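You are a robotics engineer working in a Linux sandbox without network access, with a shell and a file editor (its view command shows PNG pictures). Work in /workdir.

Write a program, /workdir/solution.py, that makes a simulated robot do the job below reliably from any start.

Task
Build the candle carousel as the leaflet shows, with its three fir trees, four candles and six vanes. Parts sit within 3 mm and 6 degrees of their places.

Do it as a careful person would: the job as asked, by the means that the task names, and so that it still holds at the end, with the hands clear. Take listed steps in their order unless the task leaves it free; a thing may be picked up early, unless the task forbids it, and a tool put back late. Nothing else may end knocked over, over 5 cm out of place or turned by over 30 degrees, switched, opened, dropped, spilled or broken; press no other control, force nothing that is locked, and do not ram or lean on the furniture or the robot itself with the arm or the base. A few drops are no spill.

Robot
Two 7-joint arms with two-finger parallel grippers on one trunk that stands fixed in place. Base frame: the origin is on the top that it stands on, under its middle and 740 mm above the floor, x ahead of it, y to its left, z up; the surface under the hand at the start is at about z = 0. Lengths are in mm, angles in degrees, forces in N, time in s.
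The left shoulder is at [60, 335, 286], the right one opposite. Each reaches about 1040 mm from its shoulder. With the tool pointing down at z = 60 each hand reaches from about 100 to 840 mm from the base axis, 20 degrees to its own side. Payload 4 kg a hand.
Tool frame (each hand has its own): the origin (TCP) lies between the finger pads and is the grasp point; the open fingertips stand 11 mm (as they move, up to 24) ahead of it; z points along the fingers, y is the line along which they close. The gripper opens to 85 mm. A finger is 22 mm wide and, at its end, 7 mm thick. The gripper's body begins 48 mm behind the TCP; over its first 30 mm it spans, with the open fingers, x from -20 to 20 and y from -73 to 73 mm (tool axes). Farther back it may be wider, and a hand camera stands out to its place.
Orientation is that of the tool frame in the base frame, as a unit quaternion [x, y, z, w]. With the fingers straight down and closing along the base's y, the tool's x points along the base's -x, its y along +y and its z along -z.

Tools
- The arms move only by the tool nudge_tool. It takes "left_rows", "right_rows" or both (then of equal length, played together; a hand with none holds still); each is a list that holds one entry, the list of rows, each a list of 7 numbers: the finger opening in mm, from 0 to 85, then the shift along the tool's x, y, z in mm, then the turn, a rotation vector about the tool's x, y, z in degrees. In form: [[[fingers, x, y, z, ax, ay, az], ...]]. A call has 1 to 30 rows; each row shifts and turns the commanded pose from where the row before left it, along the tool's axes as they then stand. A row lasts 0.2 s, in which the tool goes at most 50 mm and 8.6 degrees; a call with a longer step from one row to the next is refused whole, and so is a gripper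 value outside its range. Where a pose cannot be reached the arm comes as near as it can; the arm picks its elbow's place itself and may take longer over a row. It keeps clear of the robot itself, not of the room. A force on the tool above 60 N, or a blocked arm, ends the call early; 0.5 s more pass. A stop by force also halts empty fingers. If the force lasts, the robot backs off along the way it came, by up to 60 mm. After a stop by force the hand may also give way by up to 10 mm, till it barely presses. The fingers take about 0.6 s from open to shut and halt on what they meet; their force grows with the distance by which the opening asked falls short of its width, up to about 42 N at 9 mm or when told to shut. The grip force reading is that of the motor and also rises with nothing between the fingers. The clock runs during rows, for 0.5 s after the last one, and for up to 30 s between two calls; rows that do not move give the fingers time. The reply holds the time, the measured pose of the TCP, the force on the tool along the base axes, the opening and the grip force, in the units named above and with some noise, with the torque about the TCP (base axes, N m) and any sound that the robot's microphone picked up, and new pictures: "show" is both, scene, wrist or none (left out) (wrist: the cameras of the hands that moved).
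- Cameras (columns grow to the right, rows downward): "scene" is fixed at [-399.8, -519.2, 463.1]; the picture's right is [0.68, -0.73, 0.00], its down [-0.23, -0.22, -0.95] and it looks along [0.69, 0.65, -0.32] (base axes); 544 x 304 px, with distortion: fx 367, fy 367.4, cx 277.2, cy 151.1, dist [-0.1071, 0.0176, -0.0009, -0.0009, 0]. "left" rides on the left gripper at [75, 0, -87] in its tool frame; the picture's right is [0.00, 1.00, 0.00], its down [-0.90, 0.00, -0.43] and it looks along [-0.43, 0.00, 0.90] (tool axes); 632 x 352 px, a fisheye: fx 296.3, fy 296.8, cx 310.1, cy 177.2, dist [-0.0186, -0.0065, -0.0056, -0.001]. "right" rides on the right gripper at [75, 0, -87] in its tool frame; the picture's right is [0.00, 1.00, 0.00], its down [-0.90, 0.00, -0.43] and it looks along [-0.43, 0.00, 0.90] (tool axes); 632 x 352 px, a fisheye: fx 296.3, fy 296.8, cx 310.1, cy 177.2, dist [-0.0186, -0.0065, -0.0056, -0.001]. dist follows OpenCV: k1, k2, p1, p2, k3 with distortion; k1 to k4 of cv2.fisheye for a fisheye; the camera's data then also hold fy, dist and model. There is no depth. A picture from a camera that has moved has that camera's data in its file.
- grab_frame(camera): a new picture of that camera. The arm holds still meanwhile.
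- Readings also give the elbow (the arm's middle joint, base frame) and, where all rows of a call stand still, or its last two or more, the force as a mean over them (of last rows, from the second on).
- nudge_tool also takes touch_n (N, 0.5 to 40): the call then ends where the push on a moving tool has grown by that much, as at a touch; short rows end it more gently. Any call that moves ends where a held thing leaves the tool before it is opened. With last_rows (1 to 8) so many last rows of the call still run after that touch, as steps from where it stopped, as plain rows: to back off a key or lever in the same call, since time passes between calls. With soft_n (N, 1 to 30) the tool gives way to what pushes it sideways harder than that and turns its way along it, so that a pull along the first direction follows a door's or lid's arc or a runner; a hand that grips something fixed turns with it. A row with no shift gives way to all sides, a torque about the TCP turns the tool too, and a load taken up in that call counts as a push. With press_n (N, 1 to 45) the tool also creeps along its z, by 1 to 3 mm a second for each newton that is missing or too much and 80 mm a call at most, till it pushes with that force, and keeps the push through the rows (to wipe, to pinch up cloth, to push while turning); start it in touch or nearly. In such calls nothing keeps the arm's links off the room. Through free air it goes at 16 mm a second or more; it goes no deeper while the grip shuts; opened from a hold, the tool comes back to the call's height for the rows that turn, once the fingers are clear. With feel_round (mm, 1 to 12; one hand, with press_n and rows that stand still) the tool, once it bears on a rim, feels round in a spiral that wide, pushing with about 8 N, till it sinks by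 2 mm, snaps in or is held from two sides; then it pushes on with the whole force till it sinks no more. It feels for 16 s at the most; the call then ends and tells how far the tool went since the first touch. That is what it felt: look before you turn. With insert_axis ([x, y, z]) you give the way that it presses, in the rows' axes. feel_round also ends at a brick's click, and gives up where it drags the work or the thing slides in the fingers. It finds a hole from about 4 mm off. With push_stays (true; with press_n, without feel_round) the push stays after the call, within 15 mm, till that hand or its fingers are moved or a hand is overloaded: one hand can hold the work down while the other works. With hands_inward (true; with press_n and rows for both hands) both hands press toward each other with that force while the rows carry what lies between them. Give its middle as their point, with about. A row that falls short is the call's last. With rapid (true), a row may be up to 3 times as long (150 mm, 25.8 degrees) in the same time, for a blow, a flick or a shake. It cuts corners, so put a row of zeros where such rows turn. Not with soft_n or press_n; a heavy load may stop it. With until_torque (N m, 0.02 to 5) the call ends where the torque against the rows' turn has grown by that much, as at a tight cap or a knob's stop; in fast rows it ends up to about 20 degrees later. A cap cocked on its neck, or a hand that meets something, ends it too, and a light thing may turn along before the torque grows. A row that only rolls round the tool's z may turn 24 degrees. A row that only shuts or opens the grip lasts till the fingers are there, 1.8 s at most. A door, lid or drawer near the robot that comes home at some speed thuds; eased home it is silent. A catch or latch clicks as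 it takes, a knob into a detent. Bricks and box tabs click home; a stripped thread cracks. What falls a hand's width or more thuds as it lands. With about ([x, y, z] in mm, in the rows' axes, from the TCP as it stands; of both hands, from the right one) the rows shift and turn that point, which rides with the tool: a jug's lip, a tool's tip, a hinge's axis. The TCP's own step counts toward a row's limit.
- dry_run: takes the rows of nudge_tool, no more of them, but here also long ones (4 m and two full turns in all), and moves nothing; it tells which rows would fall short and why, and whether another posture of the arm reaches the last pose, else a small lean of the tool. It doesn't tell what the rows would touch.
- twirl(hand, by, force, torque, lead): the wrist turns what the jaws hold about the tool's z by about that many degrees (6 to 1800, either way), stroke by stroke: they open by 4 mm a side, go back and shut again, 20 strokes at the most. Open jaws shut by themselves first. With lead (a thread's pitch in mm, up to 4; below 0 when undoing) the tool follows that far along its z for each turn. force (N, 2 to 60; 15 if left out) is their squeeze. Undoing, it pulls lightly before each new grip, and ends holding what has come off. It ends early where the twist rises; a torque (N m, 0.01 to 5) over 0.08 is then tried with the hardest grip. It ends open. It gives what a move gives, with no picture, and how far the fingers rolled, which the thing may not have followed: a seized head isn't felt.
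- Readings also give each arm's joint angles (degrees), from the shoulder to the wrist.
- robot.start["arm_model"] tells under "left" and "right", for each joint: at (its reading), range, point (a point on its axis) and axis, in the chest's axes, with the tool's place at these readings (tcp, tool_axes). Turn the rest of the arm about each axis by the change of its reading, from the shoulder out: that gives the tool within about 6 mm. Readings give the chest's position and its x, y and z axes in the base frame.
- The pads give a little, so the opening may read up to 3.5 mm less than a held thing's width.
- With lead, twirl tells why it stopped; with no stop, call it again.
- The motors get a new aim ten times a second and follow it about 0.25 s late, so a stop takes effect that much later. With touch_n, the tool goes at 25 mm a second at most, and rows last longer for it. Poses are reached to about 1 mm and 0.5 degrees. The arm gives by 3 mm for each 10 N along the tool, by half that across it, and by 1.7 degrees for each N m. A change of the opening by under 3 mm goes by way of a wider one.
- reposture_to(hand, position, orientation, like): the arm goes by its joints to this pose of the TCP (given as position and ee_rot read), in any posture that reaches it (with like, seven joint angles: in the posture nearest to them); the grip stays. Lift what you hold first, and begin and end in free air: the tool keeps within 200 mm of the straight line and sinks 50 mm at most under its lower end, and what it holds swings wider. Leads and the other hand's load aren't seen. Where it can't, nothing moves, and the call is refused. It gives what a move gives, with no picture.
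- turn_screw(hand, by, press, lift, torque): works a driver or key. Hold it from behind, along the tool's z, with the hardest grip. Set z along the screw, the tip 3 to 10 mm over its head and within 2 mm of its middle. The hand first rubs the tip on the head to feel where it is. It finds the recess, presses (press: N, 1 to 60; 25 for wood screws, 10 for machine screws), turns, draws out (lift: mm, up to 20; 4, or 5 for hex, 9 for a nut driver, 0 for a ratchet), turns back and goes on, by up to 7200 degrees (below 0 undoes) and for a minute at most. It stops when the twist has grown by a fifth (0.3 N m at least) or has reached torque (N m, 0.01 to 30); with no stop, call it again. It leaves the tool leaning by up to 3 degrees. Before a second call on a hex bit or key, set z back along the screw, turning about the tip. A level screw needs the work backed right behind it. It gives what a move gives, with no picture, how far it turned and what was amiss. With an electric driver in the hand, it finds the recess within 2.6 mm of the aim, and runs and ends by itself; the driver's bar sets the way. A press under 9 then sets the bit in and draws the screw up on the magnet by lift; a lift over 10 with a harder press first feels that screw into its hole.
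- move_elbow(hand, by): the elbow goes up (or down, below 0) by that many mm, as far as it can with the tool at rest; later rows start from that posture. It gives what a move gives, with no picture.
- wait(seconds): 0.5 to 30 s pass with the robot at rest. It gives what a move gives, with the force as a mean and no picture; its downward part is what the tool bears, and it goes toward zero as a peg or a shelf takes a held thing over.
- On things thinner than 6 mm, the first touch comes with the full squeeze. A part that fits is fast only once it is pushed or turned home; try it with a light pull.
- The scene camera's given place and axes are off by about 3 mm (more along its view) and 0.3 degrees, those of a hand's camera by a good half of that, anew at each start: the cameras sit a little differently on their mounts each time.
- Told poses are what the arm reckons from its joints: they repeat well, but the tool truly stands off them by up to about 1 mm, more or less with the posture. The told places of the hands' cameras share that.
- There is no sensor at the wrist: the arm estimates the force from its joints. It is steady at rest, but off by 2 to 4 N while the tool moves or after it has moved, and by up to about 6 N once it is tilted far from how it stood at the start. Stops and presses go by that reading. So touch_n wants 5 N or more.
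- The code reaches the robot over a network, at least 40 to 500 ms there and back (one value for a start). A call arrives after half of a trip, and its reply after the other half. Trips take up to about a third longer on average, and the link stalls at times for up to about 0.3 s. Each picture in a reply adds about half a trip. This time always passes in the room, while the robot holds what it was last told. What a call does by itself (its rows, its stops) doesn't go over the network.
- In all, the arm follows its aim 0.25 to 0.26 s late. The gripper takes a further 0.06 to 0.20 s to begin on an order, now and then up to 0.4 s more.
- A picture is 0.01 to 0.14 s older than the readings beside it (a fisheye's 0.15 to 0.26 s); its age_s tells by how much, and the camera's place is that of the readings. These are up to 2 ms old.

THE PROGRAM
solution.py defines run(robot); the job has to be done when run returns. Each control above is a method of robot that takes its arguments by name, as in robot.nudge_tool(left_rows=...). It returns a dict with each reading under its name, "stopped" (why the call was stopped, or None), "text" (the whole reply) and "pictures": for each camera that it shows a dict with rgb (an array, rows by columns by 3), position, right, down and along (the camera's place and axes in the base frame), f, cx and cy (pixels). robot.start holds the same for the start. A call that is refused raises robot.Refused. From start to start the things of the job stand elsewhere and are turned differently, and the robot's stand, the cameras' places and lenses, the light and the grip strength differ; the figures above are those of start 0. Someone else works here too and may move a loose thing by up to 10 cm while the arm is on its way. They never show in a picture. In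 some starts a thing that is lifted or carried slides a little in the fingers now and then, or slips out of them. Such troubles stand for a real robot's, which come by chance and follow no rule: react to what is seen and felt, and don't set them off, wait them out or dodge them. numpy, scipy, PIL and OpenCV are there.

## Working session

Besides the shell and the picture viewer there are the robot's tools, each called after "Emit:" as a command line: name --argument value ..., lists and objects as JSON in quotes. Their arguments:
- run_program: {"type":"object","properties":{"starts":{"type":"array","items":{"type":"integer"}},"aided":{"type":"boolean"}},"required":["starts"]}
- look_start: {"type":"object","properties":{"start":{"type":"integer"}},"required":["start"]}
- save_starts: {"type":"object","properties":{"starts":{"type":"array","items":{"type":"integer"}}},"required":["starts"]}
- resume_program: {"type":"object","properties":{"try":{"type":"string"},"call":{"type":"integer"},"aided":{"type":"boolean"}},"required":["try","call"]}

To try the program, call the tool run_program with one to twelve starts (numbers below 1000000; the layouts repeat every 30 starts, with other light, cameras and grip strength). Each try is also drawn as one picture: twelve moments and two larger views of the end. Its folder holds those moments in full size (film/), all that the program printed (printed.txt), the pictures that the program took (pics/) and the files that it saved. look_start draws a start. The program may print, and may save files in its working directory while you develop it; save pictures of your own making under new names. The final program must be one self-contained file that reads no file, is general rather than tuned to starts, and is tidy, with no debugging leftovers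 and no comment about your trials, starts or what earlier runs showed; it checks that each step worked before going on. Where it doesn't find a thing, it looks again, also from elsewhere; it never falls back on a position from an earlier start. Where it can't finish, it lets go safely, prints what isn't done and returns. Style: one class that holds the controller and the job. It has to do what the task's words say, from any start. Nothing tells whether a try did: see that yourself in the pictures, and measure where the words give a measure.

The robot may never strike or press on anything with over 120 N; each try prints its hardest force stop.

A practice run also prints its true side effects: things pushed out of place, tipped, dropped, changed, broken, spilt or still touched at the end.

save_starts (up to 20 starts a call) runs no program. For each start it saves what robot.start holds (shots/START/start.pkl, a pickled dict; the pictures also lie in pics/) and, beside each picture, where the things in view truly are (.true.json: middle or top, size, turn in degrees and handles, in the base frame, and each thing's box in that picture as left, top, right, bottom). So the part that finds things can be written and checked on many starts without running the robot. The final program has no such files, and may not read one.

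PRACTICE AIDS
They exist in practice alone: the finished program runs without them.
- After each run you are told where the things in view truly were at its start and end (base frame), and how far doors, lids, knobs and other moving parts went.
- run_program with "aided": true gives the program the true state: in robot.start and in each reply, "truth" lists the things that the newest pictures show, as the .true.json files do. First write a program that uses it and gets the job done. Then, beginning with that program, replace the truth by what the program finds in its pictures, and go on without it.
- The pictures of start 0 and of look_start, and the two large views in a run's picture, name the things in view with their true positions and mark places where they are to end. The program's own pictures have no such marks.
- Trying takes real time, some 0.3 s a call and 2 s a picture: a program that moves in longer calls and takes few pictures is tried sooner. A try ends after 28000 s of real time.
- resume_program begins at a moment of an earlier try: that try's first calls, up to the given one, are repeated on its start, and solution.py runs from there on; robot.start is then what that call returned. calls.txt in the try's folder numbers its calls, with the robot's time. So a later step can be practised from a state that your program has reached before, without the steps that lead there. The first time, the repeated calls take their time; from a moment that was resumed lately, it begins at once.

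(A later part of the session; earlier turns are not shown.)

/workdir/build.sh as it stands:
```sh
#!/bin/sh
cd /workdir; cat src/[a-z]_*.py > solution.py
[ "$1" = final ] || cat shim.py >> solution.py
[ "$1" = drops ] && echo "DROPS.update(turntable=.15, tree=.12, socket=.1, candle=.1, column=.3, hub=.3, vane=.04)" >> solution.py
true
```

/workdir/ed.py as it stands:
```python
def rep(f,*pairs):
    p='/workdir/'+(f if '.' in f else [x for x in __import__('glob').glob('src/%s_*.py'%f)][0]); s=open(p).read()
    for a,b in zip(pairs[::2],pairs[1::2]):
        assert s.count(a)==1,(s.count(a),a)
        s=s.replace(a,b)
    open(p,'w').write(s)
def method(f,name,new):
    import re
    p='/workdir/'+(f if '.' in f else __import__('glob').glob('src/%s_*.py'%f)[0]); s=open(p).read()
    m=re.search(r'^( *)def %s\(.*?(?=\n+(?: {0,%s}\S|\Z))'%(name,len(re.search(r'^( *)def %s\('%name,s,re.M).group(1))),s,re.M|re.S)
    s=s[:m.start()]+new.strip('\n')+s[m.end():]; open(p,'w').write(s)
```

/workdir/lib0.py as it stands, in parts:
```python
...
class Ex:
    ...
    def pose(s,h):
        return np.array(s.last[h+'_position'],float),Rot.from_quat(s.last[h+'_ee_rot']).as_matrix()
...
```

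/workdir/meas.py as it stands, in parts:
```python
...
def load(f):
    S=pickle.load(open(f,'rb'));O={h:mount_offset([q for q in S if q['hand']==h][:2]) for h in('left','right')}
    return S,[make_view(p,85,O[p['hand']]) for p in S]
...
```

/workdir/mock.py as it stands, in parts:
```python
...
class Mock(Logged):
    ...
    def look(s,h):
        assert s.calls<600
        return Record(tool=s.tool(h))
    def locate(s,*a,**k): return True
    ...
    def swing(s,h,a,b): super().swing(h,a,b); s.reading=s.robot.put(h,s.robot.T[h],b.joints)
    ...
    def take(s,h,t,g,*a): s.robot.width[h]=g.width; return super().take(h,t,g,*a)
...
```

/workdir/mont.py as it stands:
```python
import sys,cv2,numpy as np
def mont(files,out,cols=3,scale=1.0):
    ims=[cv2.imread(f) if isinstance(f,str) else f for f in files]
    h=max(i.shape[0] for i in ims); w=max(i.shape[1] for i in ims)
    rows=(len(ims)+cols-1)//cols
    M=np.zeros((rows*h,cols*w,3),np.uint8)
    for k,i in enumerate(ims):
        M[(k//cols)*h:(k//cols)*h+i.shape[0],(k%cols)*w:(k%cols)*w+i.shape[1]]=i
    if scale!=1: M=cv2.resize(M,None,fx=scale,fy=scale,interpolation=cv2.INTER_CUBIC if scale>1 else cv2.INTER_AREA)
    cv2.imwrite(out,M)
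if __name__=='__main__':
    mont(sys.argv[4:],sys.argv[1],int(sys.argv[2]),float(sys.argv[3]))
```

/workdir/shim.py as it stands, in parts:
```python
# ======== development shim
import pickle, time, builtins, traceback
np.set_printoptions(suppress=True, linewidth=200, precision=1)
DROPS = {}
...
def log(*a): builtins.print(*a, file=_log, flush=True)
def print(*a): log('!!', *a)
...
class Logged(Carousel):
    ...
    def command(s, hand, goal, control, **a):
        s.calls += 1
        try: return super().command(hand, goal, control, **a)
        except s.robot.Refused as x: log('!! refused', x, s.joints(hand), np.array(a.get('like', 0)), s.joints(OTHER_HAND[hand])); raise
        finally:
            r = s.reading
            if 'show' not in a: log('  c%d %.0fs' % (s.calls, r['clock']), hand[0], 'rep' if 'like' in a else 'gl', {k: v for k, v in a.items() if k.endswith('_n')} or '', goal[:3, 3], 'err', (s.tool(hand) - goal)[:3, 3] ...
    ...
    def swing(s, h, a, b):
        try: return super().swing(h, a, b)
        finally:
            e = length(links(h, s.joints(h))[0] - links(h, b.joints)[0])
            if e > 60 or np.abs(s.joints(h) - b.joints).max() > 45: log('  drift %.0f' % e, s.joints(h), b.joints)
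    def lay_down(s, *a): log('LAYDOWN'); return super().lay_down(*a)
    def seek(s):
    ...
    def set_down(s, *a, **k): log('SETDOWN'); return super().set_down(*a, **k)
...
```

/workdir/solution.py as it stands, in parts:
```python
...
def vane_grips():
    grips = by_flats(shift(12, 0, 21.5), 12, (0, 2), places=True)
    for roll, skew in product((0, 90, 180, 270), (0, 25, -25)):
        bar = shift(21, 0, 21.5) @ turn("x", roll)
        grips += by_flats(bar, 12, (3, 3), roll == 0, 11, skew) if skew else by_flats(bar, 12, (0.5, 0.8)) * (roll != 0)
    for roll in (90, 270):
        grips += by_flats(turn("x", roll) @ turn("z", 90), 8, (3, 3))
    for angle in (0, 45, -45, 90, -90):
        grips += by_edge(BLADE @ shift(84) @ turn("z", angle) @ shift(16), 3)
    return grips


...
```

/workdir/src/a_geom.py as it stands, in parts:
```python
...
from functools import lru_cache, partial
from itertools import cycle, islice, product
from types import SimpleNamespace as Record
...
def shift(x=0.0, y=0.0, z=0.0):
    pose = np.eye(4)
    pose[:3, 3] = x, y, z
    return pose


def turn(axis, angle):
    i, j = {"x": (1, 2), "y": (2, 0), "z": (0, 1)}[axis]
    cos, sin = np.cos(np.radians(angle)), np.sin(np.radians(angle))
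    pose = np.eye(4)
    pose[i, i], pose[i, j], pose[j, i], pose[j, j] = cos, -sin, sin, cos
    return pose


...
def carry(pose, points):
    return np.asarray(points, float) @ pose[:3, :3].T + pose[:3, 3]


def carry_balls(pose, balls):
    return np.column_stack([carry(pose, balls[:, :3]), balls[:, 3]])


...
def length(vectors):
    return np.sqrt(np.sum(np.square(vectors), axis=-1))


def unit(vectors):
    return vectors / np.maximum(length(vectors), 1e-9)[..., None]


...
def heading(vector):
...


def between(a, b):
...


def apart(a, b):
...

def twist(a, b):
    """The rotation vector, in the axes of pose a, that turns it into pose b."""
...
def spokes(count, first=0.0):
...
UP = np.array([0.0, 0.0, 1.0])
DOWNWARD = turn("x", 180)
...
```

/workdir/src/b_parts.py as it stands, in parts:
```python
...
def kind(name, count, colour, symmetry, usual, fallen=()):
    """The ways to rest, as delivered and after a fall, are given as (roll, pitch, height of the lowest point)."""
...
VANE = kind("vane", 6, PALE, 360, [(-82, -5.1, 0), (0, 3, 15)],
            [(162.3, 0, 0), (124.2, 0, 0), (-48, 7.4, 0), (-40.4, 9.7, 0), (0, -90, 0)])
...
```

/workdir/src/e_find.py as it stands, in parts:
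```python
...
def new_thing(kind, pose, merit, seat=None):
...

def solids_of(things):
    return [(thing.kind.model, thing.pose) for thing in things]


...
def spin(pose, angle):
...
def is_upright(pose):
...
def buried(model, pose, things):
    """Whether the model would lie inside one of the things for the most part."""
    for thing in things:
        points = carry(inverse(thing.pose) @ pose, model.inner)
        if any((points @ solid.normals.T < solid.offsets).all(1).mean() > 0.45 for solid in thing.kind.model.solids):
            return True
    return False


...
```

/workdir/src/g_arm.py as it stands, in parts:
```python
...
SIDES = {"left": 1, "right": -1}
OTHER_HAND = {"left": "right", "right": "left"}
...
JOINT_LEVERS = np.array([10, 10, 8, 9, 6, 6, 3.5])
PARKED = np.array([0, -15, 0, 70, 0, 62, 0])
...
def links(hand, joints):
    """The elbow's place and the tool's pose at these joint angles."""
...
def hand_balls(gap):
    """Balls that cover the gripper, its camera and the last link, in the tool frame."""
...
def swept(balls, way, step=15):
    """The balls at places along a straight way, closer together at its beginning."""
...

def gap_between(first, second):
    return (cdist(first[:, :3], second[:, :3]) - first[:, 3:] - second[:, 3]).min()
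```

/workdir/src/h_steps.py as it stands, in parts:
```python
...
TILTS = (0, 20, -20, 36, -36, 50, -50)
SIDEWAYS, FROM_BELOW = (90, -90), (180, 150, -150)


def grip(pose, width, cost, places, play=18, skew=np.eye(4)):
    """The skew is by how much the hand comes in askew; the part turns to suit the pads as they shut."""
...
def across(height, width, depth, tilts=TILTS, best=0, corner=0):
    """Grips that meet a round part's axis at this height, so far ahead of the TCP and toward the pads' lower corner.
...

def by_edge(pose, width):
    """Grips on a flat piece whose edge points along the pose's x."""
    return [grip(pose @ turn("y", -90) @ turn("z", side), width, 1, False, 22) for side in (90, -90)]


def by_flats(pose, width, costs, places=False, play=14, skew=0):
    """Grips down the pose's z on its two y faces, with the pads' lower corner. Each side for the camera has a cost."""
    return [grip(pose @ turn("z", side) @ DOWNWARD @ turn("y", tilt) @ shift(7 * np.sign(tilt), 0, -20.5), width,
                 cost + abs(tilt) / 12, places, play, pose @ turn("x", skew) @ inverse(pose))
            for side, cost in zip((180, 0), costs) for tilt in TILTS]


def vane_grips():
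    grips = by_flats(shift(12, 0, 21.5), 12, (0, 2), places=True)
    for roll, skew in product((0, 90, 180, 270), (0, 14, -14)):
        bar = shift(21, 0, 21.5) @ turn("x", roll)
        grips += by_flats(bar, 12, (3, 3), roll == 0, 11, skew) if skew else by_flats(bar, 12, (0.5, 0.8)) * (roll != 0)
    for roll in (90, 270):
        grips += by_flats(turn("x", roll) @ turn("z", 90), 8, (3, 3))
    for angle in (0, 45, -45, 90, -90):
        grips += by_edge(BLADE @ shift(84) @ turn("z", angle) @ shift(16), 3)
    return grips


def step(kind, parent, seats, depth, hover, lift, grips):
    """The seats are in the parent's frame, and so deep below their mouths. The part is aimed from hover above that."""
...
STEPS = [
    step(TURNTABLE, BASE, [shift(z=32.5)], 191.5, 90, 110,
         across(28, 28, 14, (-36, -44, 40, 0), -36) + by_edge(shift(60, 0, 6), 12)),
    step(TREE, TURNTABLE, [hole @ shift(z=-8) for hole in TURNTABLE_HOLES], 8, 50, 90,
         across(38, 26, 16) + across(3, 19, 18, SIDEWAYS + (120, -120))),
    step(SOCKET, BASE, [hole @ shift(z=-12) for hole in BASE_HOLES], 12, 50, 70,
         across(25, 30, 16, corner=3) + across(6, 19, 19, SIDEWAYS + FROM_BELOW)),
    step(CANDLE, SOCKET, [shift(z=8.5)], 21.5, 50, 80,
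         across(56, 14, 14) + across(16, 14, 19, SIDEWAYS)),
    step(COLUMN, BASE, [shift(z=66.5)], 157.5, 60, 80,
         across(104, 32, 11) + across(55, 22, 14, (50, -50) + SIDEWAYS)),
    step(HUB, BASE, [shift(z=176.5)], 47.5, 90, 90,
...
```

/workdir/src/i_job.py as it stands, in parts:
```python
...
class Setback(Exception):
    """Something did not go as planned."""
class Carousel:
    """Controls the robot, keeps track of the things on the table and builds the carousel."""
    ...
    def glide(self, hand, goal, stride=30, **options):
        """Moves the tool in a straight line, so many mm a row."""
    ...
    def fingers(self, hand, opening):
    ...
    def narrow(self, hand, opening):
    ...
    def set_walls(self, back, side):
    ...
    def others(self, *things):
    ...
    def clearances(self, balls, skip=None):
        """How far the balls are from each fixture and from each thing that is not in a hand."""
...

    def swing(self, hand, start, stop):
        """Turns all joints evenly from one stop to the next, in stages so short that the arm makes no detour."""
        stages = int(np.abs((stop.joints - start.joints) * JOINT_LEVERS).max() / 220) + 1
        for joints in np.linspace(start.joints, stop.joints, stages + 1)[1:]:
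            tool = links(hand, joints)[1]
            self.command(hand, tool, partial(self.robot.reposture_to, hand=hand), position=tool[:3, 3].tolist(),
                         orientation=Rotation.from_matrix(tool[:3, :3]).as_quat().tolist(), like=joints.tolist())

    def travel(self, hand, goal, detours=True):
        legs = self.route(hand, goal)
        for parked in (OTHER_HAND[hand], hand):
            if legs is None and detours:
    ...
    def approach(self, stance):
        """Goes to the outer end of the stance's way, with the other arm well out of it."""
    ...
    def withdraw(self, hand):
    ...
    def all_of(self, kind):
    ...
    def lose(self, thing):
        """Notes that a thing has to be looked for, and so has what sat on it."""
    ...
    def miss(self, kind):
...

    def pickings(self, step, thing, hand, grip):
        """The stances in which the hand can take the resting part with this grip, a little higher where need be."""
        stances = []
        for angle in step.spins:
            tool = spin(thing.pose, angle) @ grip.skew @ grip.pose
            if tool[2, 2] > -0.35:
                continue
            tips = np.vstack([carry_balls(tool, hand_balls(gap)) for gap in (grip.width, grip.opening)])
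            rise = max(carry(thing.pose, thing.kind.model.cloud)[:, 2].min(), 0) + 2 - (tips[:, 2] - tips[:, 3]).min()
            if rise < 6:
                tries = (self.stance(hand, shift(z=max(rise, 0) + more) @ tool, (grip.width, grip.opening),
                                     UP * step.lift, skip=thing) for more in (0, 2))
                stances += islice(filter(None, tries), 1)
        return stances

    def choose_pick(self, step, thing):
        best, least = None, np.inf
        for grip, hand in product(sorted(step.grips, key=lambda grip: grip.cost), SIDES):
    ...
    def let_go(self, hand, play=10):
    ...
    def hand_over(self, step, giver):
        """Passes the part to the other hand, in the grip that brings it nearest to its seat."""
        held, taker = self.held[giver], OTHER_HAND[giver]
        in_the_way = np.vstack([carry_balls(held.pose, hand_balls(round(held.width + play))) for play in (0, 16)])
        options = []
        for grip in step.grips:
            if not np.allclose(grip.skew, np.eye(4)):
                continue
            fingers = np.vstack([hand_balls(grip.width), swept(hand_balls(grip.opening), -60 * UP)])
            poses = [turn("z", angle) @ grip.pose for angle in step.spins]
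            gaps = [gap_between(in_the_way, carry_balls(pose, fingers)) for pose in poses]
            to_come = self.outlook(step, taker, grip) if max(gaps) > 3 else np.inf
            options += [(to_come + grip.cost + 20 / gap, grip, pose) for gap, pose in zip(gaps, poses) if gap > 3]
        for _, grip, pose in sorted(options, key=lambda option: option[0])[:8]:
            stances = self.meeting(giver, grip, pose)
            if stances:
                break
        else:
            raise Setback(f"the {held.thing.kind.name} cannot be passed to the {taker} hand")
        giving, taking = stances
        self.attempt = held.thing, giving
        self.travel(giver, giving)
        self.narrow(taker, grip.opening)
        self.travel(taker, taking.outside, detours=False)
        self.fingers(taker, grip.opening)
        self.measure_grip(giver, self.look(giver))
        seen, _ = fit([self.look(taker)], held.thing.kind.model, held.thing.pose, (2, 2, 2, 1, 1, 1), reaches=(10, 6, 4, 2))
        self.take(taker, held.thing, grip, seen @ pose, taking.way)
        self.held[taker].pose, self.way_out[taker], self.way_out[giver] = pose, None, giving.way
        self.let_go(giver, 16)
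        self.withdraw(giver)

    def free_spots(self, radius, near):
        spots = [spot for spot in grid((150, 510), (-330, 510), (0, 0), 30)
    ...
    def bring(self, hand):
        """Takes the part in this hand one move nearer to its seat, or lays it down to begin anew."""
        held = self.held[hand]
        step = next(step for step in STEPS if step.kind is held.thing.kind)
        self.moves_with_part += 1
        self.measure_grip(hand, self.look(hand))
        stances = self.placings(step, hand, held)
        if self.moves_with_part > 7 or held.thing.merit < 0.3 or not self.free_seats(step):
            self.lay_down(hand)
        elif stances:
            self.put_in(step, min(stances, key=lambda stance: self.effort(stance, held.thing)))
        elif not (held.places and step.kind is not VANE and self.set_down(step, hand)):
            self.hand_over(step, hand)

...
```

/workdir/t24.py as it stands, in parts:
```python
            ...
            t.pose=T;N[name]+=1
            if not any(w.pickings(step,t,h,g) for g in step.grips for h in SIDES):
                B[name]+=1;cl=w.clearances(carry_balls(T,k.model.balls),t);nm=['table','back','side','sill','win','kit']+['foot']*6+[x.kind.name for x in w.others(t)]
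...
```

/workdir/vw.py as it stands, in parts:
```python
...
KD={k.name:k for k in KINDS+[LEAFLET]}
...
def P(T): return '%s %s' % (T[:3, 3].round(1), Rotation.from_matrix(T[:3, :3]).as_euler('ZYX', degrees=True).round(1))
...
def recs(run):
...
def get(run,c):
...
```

```bash
cd /workdir; python3 - <<'E'
from ed import *
rep('h','''SIDEWAYS, FROM_BELOW = (90, -90), (180, 150, -150)
''','',
'''def by_edge(pose, width):''','''def sideways(*girths):
    """Grips from the side of a round part, for each (height, width); in the order of choice, wide and narrow."""
    return [grip(shift(z=height) @ DOWNWARD @ turn("y", side * (90 + lean)) @ shift(z=-19), width,
                 7 + number + abs(lean) / 15 + (play < 18), False, play)
            for number, (height, width) in enumerate(girths)
            for side, lean, play in product((1, -1), (0, 20, -20, 40, -40), (18, 8))]


def endways(height, width, aside=0):
    """Grips that close along a round part's axis."""
    return by_flats(shift(0, -aside, height) @ turn("x", 90), width, (10, 10), play=10, tilts=(0,))


def by_edge(pose, width):''',
'play=14, skew=0):','play=14, skew=0, tilts=TILTS):','costs) for tilt in TILTS]','costs) for tilt in tilts]',
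'across(3, 19, 18, SIDEWAYS + (120, -120))','sideways((3, 19), (20, 32), (53, 18))',
'across(6, 19, 19, SIDEWAYS + FROM_BELOW)','across(6, 19, 19, (180, 150, -150)) + sideways((6, 19), (25, 30)) + endways(15, 30)',
'across(16, 14, 19, SIDEWAYS)','sideways((16, 14), (0, 14), (38, 14), (62, 14)) + endways(35, 70)',
'across(55, 22, 14, (50, -50) + SIDEWAYS)','across(55, 22, 14, (50, -50)) + sideways((55, 22), (4, 32), (106, 32))\n         + endways(4.5, 9, 14) + endways(105.5, 9, 14)')
rep('i','''        for angle in step.spins:
            tool = spin(thing.pose''','''        for angle in step.spins if is_upright(thing.pose) or thing.kind is VANE else range(0, 360, 10):
            tool = spin(thing.pose''')
E
cat > t25.py <<'E'
from vw import *
import warnings,time
warnings.simplefilter('ignore')
print([(s.kind.name,len(s.grips)) for s in STEPS])
for f in sys.argv[1:]:
  for walls,things,name,T in pickle.load(open('/tmp/bad%s.pkl'%f,'rb')):
    if name in('hub','turntable'): continue
    k=KD[name];step=[s for s in STEPS if s.kind is k][0]
    w=Carousel.__new__(Carousel);w.set_walls(*walls);w.held=dict.fromkeys(SIDES);w.joints=lambda h:PARKED
    t=new_thing(k,T,1);w.things=[new_thing(KD[n],p,1) for n,p in things]+[t];t0=time.time()
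    r=w.choose_pick(step,t);cl=w.clearances(carry_balls(T,k.model.balls),t);nm=['table','back','side','sill','win','kit']+['foot']*6+[x.kind.name for x in w.others(t)]
    print(name,P(T),[(nm[i],round(cl[i])) for i in np.flatnonzero(cl<30)[1:]],r and (r[0].width,r[0].opening,round(between(r[1].tool[:3,2],-UP))),'%.0fs'%(time.time()-t0))
E
python3 t25.py 1 2
```

```text
[('turntable', 6), ('tree', 65), ('socket', 50), ('candle', 89), ('column', 73), ('hub', 9), ('vane', 190)]
tree [687.7 -24.4  -1. ] [-176.1    0.     0. ] [('leaflet', -1)] None 3s
tree [710.1 -37.   -1. ] [98.7  0.   0. ] [('back', 25), ('leaflet', 13)] (18, 36, 50) 3s
candle [257.4  31.6   6.9] [131.4  90.    0. ] [('candle rack', 8)] (70, 80, 0) 4s
socket [ 173.2 -354.4    8.8] [103.1  75.    0. ] [] (19, 37, 25) 2s
candle [ 278.6 -191.6    6.9] [79.5 90.   0. ] [('candle rack', -2), ('candle', 28)] (70, 80, 40) 6s
candle [ 209.9 -231.9    6.9] [-80.  90.   0.] [('candle rack', -1), ('candle', 16)] (70, 80, 0) 4s
candle [ 220.2 -208.     6.9] [-101.9   90.     0. ] [('candle rack', -1)] None 4s
candle [322.6 -45.9   6.9] [83.4 90.   0. ] [('candle rack', 16)] (70, 80, 0) 4s
candle [ 310.9 -201.     6.9] [81.3 90.   0. ] [('candle rack', 28)] (14, 32, 22) 3s
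socket [ 661.4 -186.     8.8] [-74.7  75.    0. ] [] (30, 48, 30) 2s
candle [ 344.9 -218.     6.9] [37.1 90.   0. ] [('candle rack', -1), ('candle', 23), ('candle', 24)] (14, 32, 0) 5s
vane [278.4 112.6   4.1] [ 66.8  -5.1 -82. ] [('base', 0), ('socket', 28)] None 2s
vane [ 75.5 500.9  20.4] [-101.6    0.   124.2] [('foot', 23)] None 0s
candle [ 258.3 -293.9    6.9] [85.5 90.   0. ] [('candle rack', 5)] (14, 32, 10) 3s
vane [53.6 62.9  4.1] [-21.6  -5.1 -82. ] [('foot', 9)] None 1s
vane [185.6 445.9  20.4] [-112.8    0.   124.2] [('foot', 18)] None 0s
tree [ 339.4 -171.4   20.4] [ 63.7  79.  180. ] [('candle rack', 23), ('socket', 4)] (32, 50, 15) 10s
tree [ 376.2 -294.3   20.4] [101.3  79.  180. ] [('socket', -2)] (18, 36, 11) 8s
tree [ 434.5 -422.8   20.4] [  10.   79. -180.] [('kit', -1)] (19, 27, 61) 6s
candle [65.6 88.7  6.9] [177.7  90.    0. ] [('foot', 28)] (14, 32, 40) 5s
```

```bash
cd /workdir; python3 - <<'E'
from ed import *
rep('h','(0, 14, -14)):','(0, 25, -25)):')
method('i','pickings','''    def pickings(self, step, thing, hand, grip):
        """The stances in which the hand can take the resting part with this grip, a little higher where need be."""
        stances = []
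        floor = max(carry(thing.pose, thing.kind.model.cloud)[:, 2].min(), 0)
        for angle in step.spins if is_upright(thing.pose) or thing.kind is VANE else range(0, 360, 10):
            tool = spin(thing.pose, angle) @ grip.skew @ grip.pose
            if tool[2, 2] > -0.35:
                continue
            tips = np.vstack([carry_balls(tool, hand_balls(gap)) for gap in (grip.width, grip.opening)])
            for rise in np.arange(max(floor + 2 - (tips[:, 2] - tips[:, 3]).min(), 0), 6, 2)[:2]:
                stance = self.stance(hand, shift(z=rise) @ tool, (grip.width, grip.opening), UP * step.lift, skip=thing)
                if stance:
                    stance.cost += 2 * max(rise - 2.5, 0)
                    stances.append(stance)
                    break
        return stances
''')
rep('a','cycle, islice, product','cycle, product')
E
cat > t26.py <<'E'
from vw import *
import warnings,time
warnings.simplefilter('ignore')
rng=np.random.default_rng(0);step=STEPS[-1]
def W(walls,things):
    w=Carousel.__new__(Carousel);w.set_walls(*walls);w.held=dict.fromkeys(SIDES);w.joints=lambda h:PARKED;w.things=things;return w
def show(w,t):
    r=w.choose_pick(step,t);cl=w.clearances(carry_balls(t.pose,VANE.model.balls),t);nm=['table','back','side','sill','win','kit']+['foot']*6+[x.kind.name for x in w.others(t)]
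    return '%s %s %s'%(t.pose[:2,3].round(),[(nm[i],round(cl[i])) for i in np.flatnonzero(cl<30)[1:]],r and (r[1].hand,r[0].width,r[0].opening,'lean %.0f'%between(r[1].tool[:3,2],-UP),'rise %.1f'%(r[1].tool-t.pose@r[0].skew@r[0].pose)[2,3]))
for run in '009:0 009:5 009:9 009:16 010:31 010:32 010:37 010:38 010:40 012:33 012:34 012:36 012:41 012:42 012:43 012:44 012:45'.split():
    v=[v for v in recs(run).values() if len(v['things'])>20][0];recs.cache_clear()
    w=W(v['walls'],[new_thing(KD[n],p,1) for n,p,s in v['things'] if n in('vane','base','leaflet','vane rack','candle rack')])
    for t in w.all_of(VANE):
        if t.pose[2,3]<10 and w.clearances(carry_balls(t.pose,VANE.model.balls),t)[1:].min()<30: print(run,show(w,t))
print()
for _ in range(30):
    while 1:
        T=shift(rng.uniform(60,250),rng.uniform(0,520))@turn('z',rng.uniform(0,360))@VANE.usual[0];w=W((746,700),[new_thing(VANE,T,1)]);t=w.things[0]
        if 8<w.clearances(carry_balls(T,VANE.model.balls),t)[1:].min()<30: break
    print(show(w,t))
E
python3 t26.py
```

```text
009:0 [265. 362.] [('base', 6), ('vane rack', 6)] ('right', 12, 26, 'lean 9', 'rise 0.0')
009:5 [449. 609.] [('vane rack', 21)] ('left', 12, 26, 'lean 9', 'rise 0.0')
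009:5 [546. 735.] [('vane rack', 28)] ('left', 12, 26, 'lean 9', 'rise 0.0')
009:9 [277. 465.] [('vane rack', 9), ('vane', 26)] None
009:16 [545. 510.] [('leaflet', 29)] ('left', 12, 26, 'lean 9', 'rise 0.0')
010:32 [261. 587.] [('vane rack', 9)] ('left', 12, 26, 'lean 9', 'rise 0.0')
010:37 [296. 414.] [('vane rack', 23)] ('left', 12, 26, 'lean 32', 'rise 0.0')
010:38 [601. 216.] [('leaflet', 21)] ('left', 12, 23, 'lean 18', 'rise 2.7')
010:40 [115. 105.] [('vane', 28)] ('right', 12, 26, 'lean 9', 'rise 0.0')
010:40 [201.   0.] [('vane', 28)] ('right', 12, 26, 'lean 9', 'rise 0.6')
010:40 [463. 252.] [('vane rack', 7)] ('left', 8, 22, 'lean 9', 'rise 4.0')
012:33 [332. 601.] [('vane rack', 29)] ('left', 12, 26, 'lean 9', 'rise 0.0')
012:33 [209. 268.] [('foot', 13)] ('right', 12, 26, 'lean 9', 'rise 1.3')
012:36 [414. 436.] [('vane rack', 26)] ('left', 12, 26, 'lean 9', 'rise 0.1')
012:36 [413. 598.] [('vane rack', 22)] ('left', 12, 26, 'lean 9', 'rise 0.3')
012:41 [367. 325.] [('base', 21)] ('left', 12, 26, 'lean 9', 'rise 0.6')
012:41 [155. 316.] [('foot', 17)] ('left', 8, 22, 'lean 44', 'rise 3.0')
012:42 [ 99. 237.] [('foot', 25)] ('left', 12, 26, 'lean 32', 'rise 0.0')
012:43 [415. 230.] [('vane rack', 19)] ('left', 12, 26, 'lean 9', 'rise 0.0')
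012:45 [227. 340.] [('vane rack', 8)] ('right', 12, 26, 'lean 9', 'rise 0.0')

[ 93. 449.] [('foot', 22)] ('left', 12, 26, 'lean 42', 'rise 0.0')
[197. 273.] [('foot', 21)] ('right', 12, 26, 'lean 9', 'rise 0.0')
[124.  78.] [('foot', 11)] ('right', 12, 26, 'lean 9', 'rise 0.0')
[141. 323.] [('foot', 24)] ('left', 12, 26, 'lean 32', 'rise 0.0')
[139. 382.] [('foot', 21)] ('left', 12, 23, 'lean 30', 'rise 1.3')
[135. 473.] [('foot', 24)] ('left', 12, 26, 'lean 26', 'rise 0.0')
[ 74. 260.] [('foot', 16)] ('left', 12, 23, 'lean 35', 'rise 1.3')
[168.  49.] [('foot', 22)] ('left', 12, 26, 'lean 9', 'rise 0.0')
[ 74. 248.] [('foot', 30)] ('right', 12, 26, 'lean 42', 'rise 0.0')
[ 96. 449.] [('foot', 9)] ('left', 12, 26, 'lean 42', 'rise 0.0')
[65. 85.] [('foot', 30)] ('right', 12, 23, 'lean 18', 'rise 1.9')
[216. 304.] [('foot', 8)] ('right', 12, 26, 'lean 9', 'rise 0.0')
[109.  38.] [('foot', 23)] ('left', 12, 26, 'lean 32', 'rise 0.0')
[ 80. 235.] [('foot', 19)] ('left', 12, 26, 'lean 42', 'rise 0.0')
[202.  45.] [('foot', 22)] ('left', 12, 26, 'lean 9', 'rise 0.0')
[ 97. 505.] [('foot', 22)] ('left', 12, 23, 'lean 30', 'rise 1.3')
[161. 437.] [('foot', 28)] ('left', 12, 26, 'lean 42', 'rise 0.0')
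[130. 299.] [('foot', 16)] ('right', 12, 23, 'lean 30', 'rise 1.3')
[128. 331.] [('foot', 15)] ('left', 12, 23, 'lean 44', 'rise 1.3')
[133. 294.] [('foot', 18)] ('left', 12, 26, 'lean 32', 'rise 0.0')
[ 95. 154.] [('foot', 27)] ('right', 12, 26, 'lean 9', 'rise 0.0')
[ 89. 104.] [('foot', 22)] ('right', 8, 22, 'lean 9', 'rise 3.9')
[ 95. 219.] [('foot', 13)] ('right', 12, 26, 'lean 26', 'rise 0.0')
[142.  71.] [('foot', 23)] ('right', 12, 26, 'lean 9', 'rise 0.0')
[ 95. 126.] [('foot', 15)] ('right', 12, 26, 'lean 9', 'rise 0.0')
[160. 241.] [('foot', 29)] ('left', 12, 26, 'lean 42', 'rise 0.0')
[88. 45.] [('foot', 11)] ('right', 12, 23, 'lean 44', 'rise 1.3')
[135. 411.] [('foot', 13)] ('left', 12, 26, 'lean 42', 'rise 0.0')
[ 95. 407.] [('foot', 16)] ('left', 8, 22, 'lean 44', 'rise 3.0')
[167. 336.] [('foot', 29)] ('left', 12, 26, 'lean 32', 'rise 0.0')
```

```bash
cd /workdir; python3 - <<'E'
from ed import *
method('i','swing','''    def swing(self, hand, start, stop):
        """Turns all joints evenly from one stop to the next, in stages so short that the arm makes no detour."""
        stages = int(np.abs((stop.joints - start.joints) * JOINT_LEVERS).max() / 220) + 1
        for joints in np.linspace(start.joints, stop.joints, stages + 1)[1:]:
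            tool = links(hand, joints)[1]
            try:
                self.command(hand, tool, partial(self.robot.reposture_to, hand=hand), position=tool[:3, 3].tolist(),
                             orientation=Rotation.from_matrix(tool[:3, :3]).as_quat().tolist(), like=joints.tolist())
            except self.robot.Refused:
                self.glide(hand, tool)
''')
method('i','pick','''    def shove(self, thing):
        """Pushes a part that lies in a tight spot out into the open with shut fingers; tells whether it could."""
        balls = carry_balls(thing.pose, thing.kind.model.balls)

        def room(moved):
            return min(self.clearances(moved + (0, 0, 5, 0), thing)[1:].min(), moved[:, 0].min(), 45)

        if not -6 < room(balls) < 35:
            return False
        ways = [way * reach for way, reach in product(spokes(36), (40, 80, 130))
                if room(swept(balls, way * reach)) > min(room(balls), 0) - 3]
        ways.sort(key=lambda way: length(way) / 10 - room(balls + (*way, 0)))
        for way, tilt, hand, facing in product(ways[:20], TILTS, SIDES, range(0, 360, 90)):
            behind = balls[(balls[:, :3] @ way).argmin(), :3] - 20 * unit(way)
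            tool = shift(*behind) @ turn("z", heading(way) + facing) @ DOWNWARD @ turn("y", tilt) @ shift(z=-20)
            tool = shift(z=floor_of(thing) + 2.5 - lowest(carry_balls(tool, hand_balls(0)))) @ tool
            stance = self.stance(hand, tool, [0], UP * 60)
            if (stance and self.stance(hand, tool, [0], way, skip=thing)
                    and self.stance(hand, shift(*way) @ tool, [0], UP * 60, skip=thing)):
                self.fingers(hand, 0)
                self.approach(stance)
                self.lose(thing)
                self.way_out[hand], thing.failures = stance.way, []
                if not self.glide(hand, tool, 5, touch_n=9):
                    self.glide(hand, shift(*way) @ tool, 5, touch_n=9)
                return True
        return False

    def pick(self, step):
        """Goes to one of the step's loose parts, and picks it up if it still lies as noted."""
        loose = [thing for thing in self.all_of(step.kind) if not thing.seat]
        if not (loose and self.all_of(step.parent)):
            self.miss(step.parent if loose else step.kind)
            return
        parent = self.all_of(step.parent)[0]
        for thing in sorted(loose, key=lambda thing: (len(thing.failures), apart(thing.pose, parent.pose))):
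            choice = self.choose_pick(step, thing)
            if choice:
                break
        if (not choice or len(thing.failures) > 2) and self.shove(thing):
            return
        if not choice:
            self.lose(thing)
            raise Setback(f"no hand can get at the {step.kind.name}")
        grip, stance = choice
        hand = stance.hand
        self.attempt, self.moves_with_part = (thing, stance), 0
        self.narrow(hand, grip.opening)
        self.approach(stance)
        self.fingers(hand, grip.opening)
        if self.locate(thing, [self.look(hand)]):
            exact = [near for near in self.pickings(step, thing, hand, grip) if length(twist(near.tool, stance.tool)) < 12]
            if exact:
                stance = min(exact, key=lambda near: length(twist(near.tool, stance.tool)))
                self.take(hand, thing, grip, stance.tool, stance.way)
                self.withdraw(hand)
''')
rep('i','''        floor = max(carry(thing.pose, thing.kind.model.cloud)[:, 2].min(), 0)
''','','max(floor + 2 - (tips[:, 2] - tips[:, 3]).min(), 0)','max(floor_of(thing) + 2 - lowest(tips), 0)',
'''"""Passes the part to the other hand, in the grip that brings it nearest to its seat."""''','''"""Passes the part to the other hand, in the grip that brings it nearest to its seat; tells whether it could."""''',
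'''            raise Setback(f"the {held.thing.kind.name} cannot be passed to the {taker} hand")''','            return False',
'''        self.let_go(giver, 16)
        self.withdraw(giver)
''','''        self.let_go(giver, 16)
        self.withdraw(giver)
        return True
''',
'''        elif not (held.places and step.kind is not VANE and self.set_down(step, hand)):
            self.hand_over(step, hand)''','''        elif not (held.places and step.kind is not VANE and self.set_down(step, hand) or self.hand_over(step, hand)):
            self.lay_down(hand)''')
rep('g','''def gap_between(''','''def lowest(balls):
    return (balls[:, 2] - balls[:, 3]).min()


def gap_between(''')
rep('e','''def solids_of(things):''','''def floor_of(thing):
    """The height of what the thing rests on."""
    return max(carry(thing.pose, thing.kind.model.cloud)[:, 2].min(), 0)


def solids_of(things):''')
rep('shim.py','''        try: return super().swing(h, a, b)
''','''        if DROPS and s.held[h] and not s.held[OTHER_HAND[h]] and s.rng.random() < DROPS.get(s.held[h].thing.kind.name, 0) * .2:
            n = s.held[h].thing.kind.name; DROPS[n] *= .3; super().swing(h, a, Record(joints=a.joints + s.rng.uniform(.2, .9) * (b.joints - a.joints))); log('DROP carried', n, P(s.held[h].thing.pose)); s.fingers(h, s.held[h].width + 10); s.fingers(h, 0)
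        try: return super().swing(h, a, b)
''','''    def lay_down(s, *a)''','''    def shove(s, t): t0 = time.process_time(); r = super().shove(t); log('!! SHOVE', t.kind.name, P(t.pose), r, 'cpu %.0f' % (time.process_time() - t0)); return r
    def lay_down(s, *a)''','import pickle, time,','import warnings; warnings.filterwarnings("ignore", "Gimbal")\nimport pickle, time,')
E
./build.sh; sed -i 's/s.calls<600/s.calls<1500/' mock.py; export OMP_NUM_THREADS=1 OPENBLAS_NUM_THREADS=1; echo 21 9 | xargs -n1 -P2 python3 mock.py; for n in 21 9; do tail -1 /tmp/mock$n/log.txt; grep '^!!' /tmp/mock$n/log.txt | uniq -c; done
cat > t27.py <<'E'
from vw import *
import warnings,time
warnings.simplefilter('ignore')
for f in sys.argv[1:]:
  for walls,things,name,T in pickle.load(open('/tmp/bad%s.pkl'%f,'rb')):
    if name in('hub','turntable'): continue
    k=KD[name]
    w=Carousel.__new__(Carousel);w.set_walls(*walls);w.held=dict.fromkeys(SIDES);w.joints=lambda h:PARKED;w.lost=[];w.way_out={}
    t=new_thing(k,T,1);w.things=[new_thing(KD[n],p,1) for n,p in things]+[t];t0=time.time();G=[]
    w.fingers=w.approach=lambda *a:0;w.glide=lambda h,g,*a,**k:G.append(g[:3,3].round())
    print(name,P(T),w.shove(t),*G,'%.0fs'%(time.time()-t0))
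E
python3 t27.py 1 2
```

```text
END 1083 s sim, 89 s real, 523 calls
      1 !! The carousel is built.
END 953 s sim, 41 s real, 465 calls
      1 !! The carousel is built.
tree [687.7 -24.4  -1. ] [-176.1    0.     0. ] False 5s
tree [710.1 -37.   -1. ] [98.7  0.   0. ] False 4s
candle [257.4  31.6   6.9] [131.4  90.    0. ] True [202.  55.  27.] [237.  75.  27.] 0s
socket [ 173.2 -354.4    8.8] [103.1  75.    0. ] False 0s
candle [ 278.6 -191.6    6.9] [79.5 90.   0. ] False 7s
candle [ 209.9 -231.9    6.9] [-80.  90.   0.] False 5s
candle [ 220.2 -208.     6.9] [-101.9   90.     0. ] True [ 213. -295.   27.] [ 169. -173.   27.] 3s
candle [322.6 -45.9   6.9] [83.4 90.   0. ] True [321.  34.  28.] [347.   3.  28.] 4s
candle [ 310.9 -201.     6.9] [81.3 90.   0. ] True [ 283. -197.   28.] [ 323. -190.   28.] 0s
socket [ 661.4 -186.     8.8] [-74.7  75.    0. ] False 0s
candle [ 344.9 -218.     6.9] [37.1 90.   0. ] True [ 371. -165.   27.] [ 436. -278.   27.] 6s
vane [278.4 112.6   4.1] [ 66.8  -5.1 -82. ] True [328. 200.  28.] [249. 214.  28.] 5s
vane [ 75.5 500.9  20.4] [-101.6    0.   124.2] False 3s
candle [ 258.3 -293.9    6.9] [85.5 90.   0. ] True [ 232. -293.   27.] [ 272. -293.   27.] 0s
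vane [53.6 62.9  4.1] [-21.6  -5.1 -82. ] True [142.  16.  28.] [149.  55.  28.] 1s
vane [185.6 445.9  20.4] [-112.8    0.   124.2] True [135. 333.  27.] [149. 371.  27.] 1s
tree [ 339.4 -171.4   20.4] [ 63.7  79.  180. ] True [ 303. -165.   27.] [ 334. -191.   27.] 3s
tree [ 376.2 -294.3   20.4] [101.3  79.  180. ] True [ 399. -376.   27.] [ 359. -307.   27.] 0s
tree [ 434.5 -422.8   20.4] [  10.   79. -180.] False 4s
candle [65.6 88.7  6.9] [177.7  90.    0. ] True [-29.  85.  25.] [ -3. 116.  25.] 1s
```

```bash
cd /workdir; ./build.sh drops
```

```text
(no output)
```

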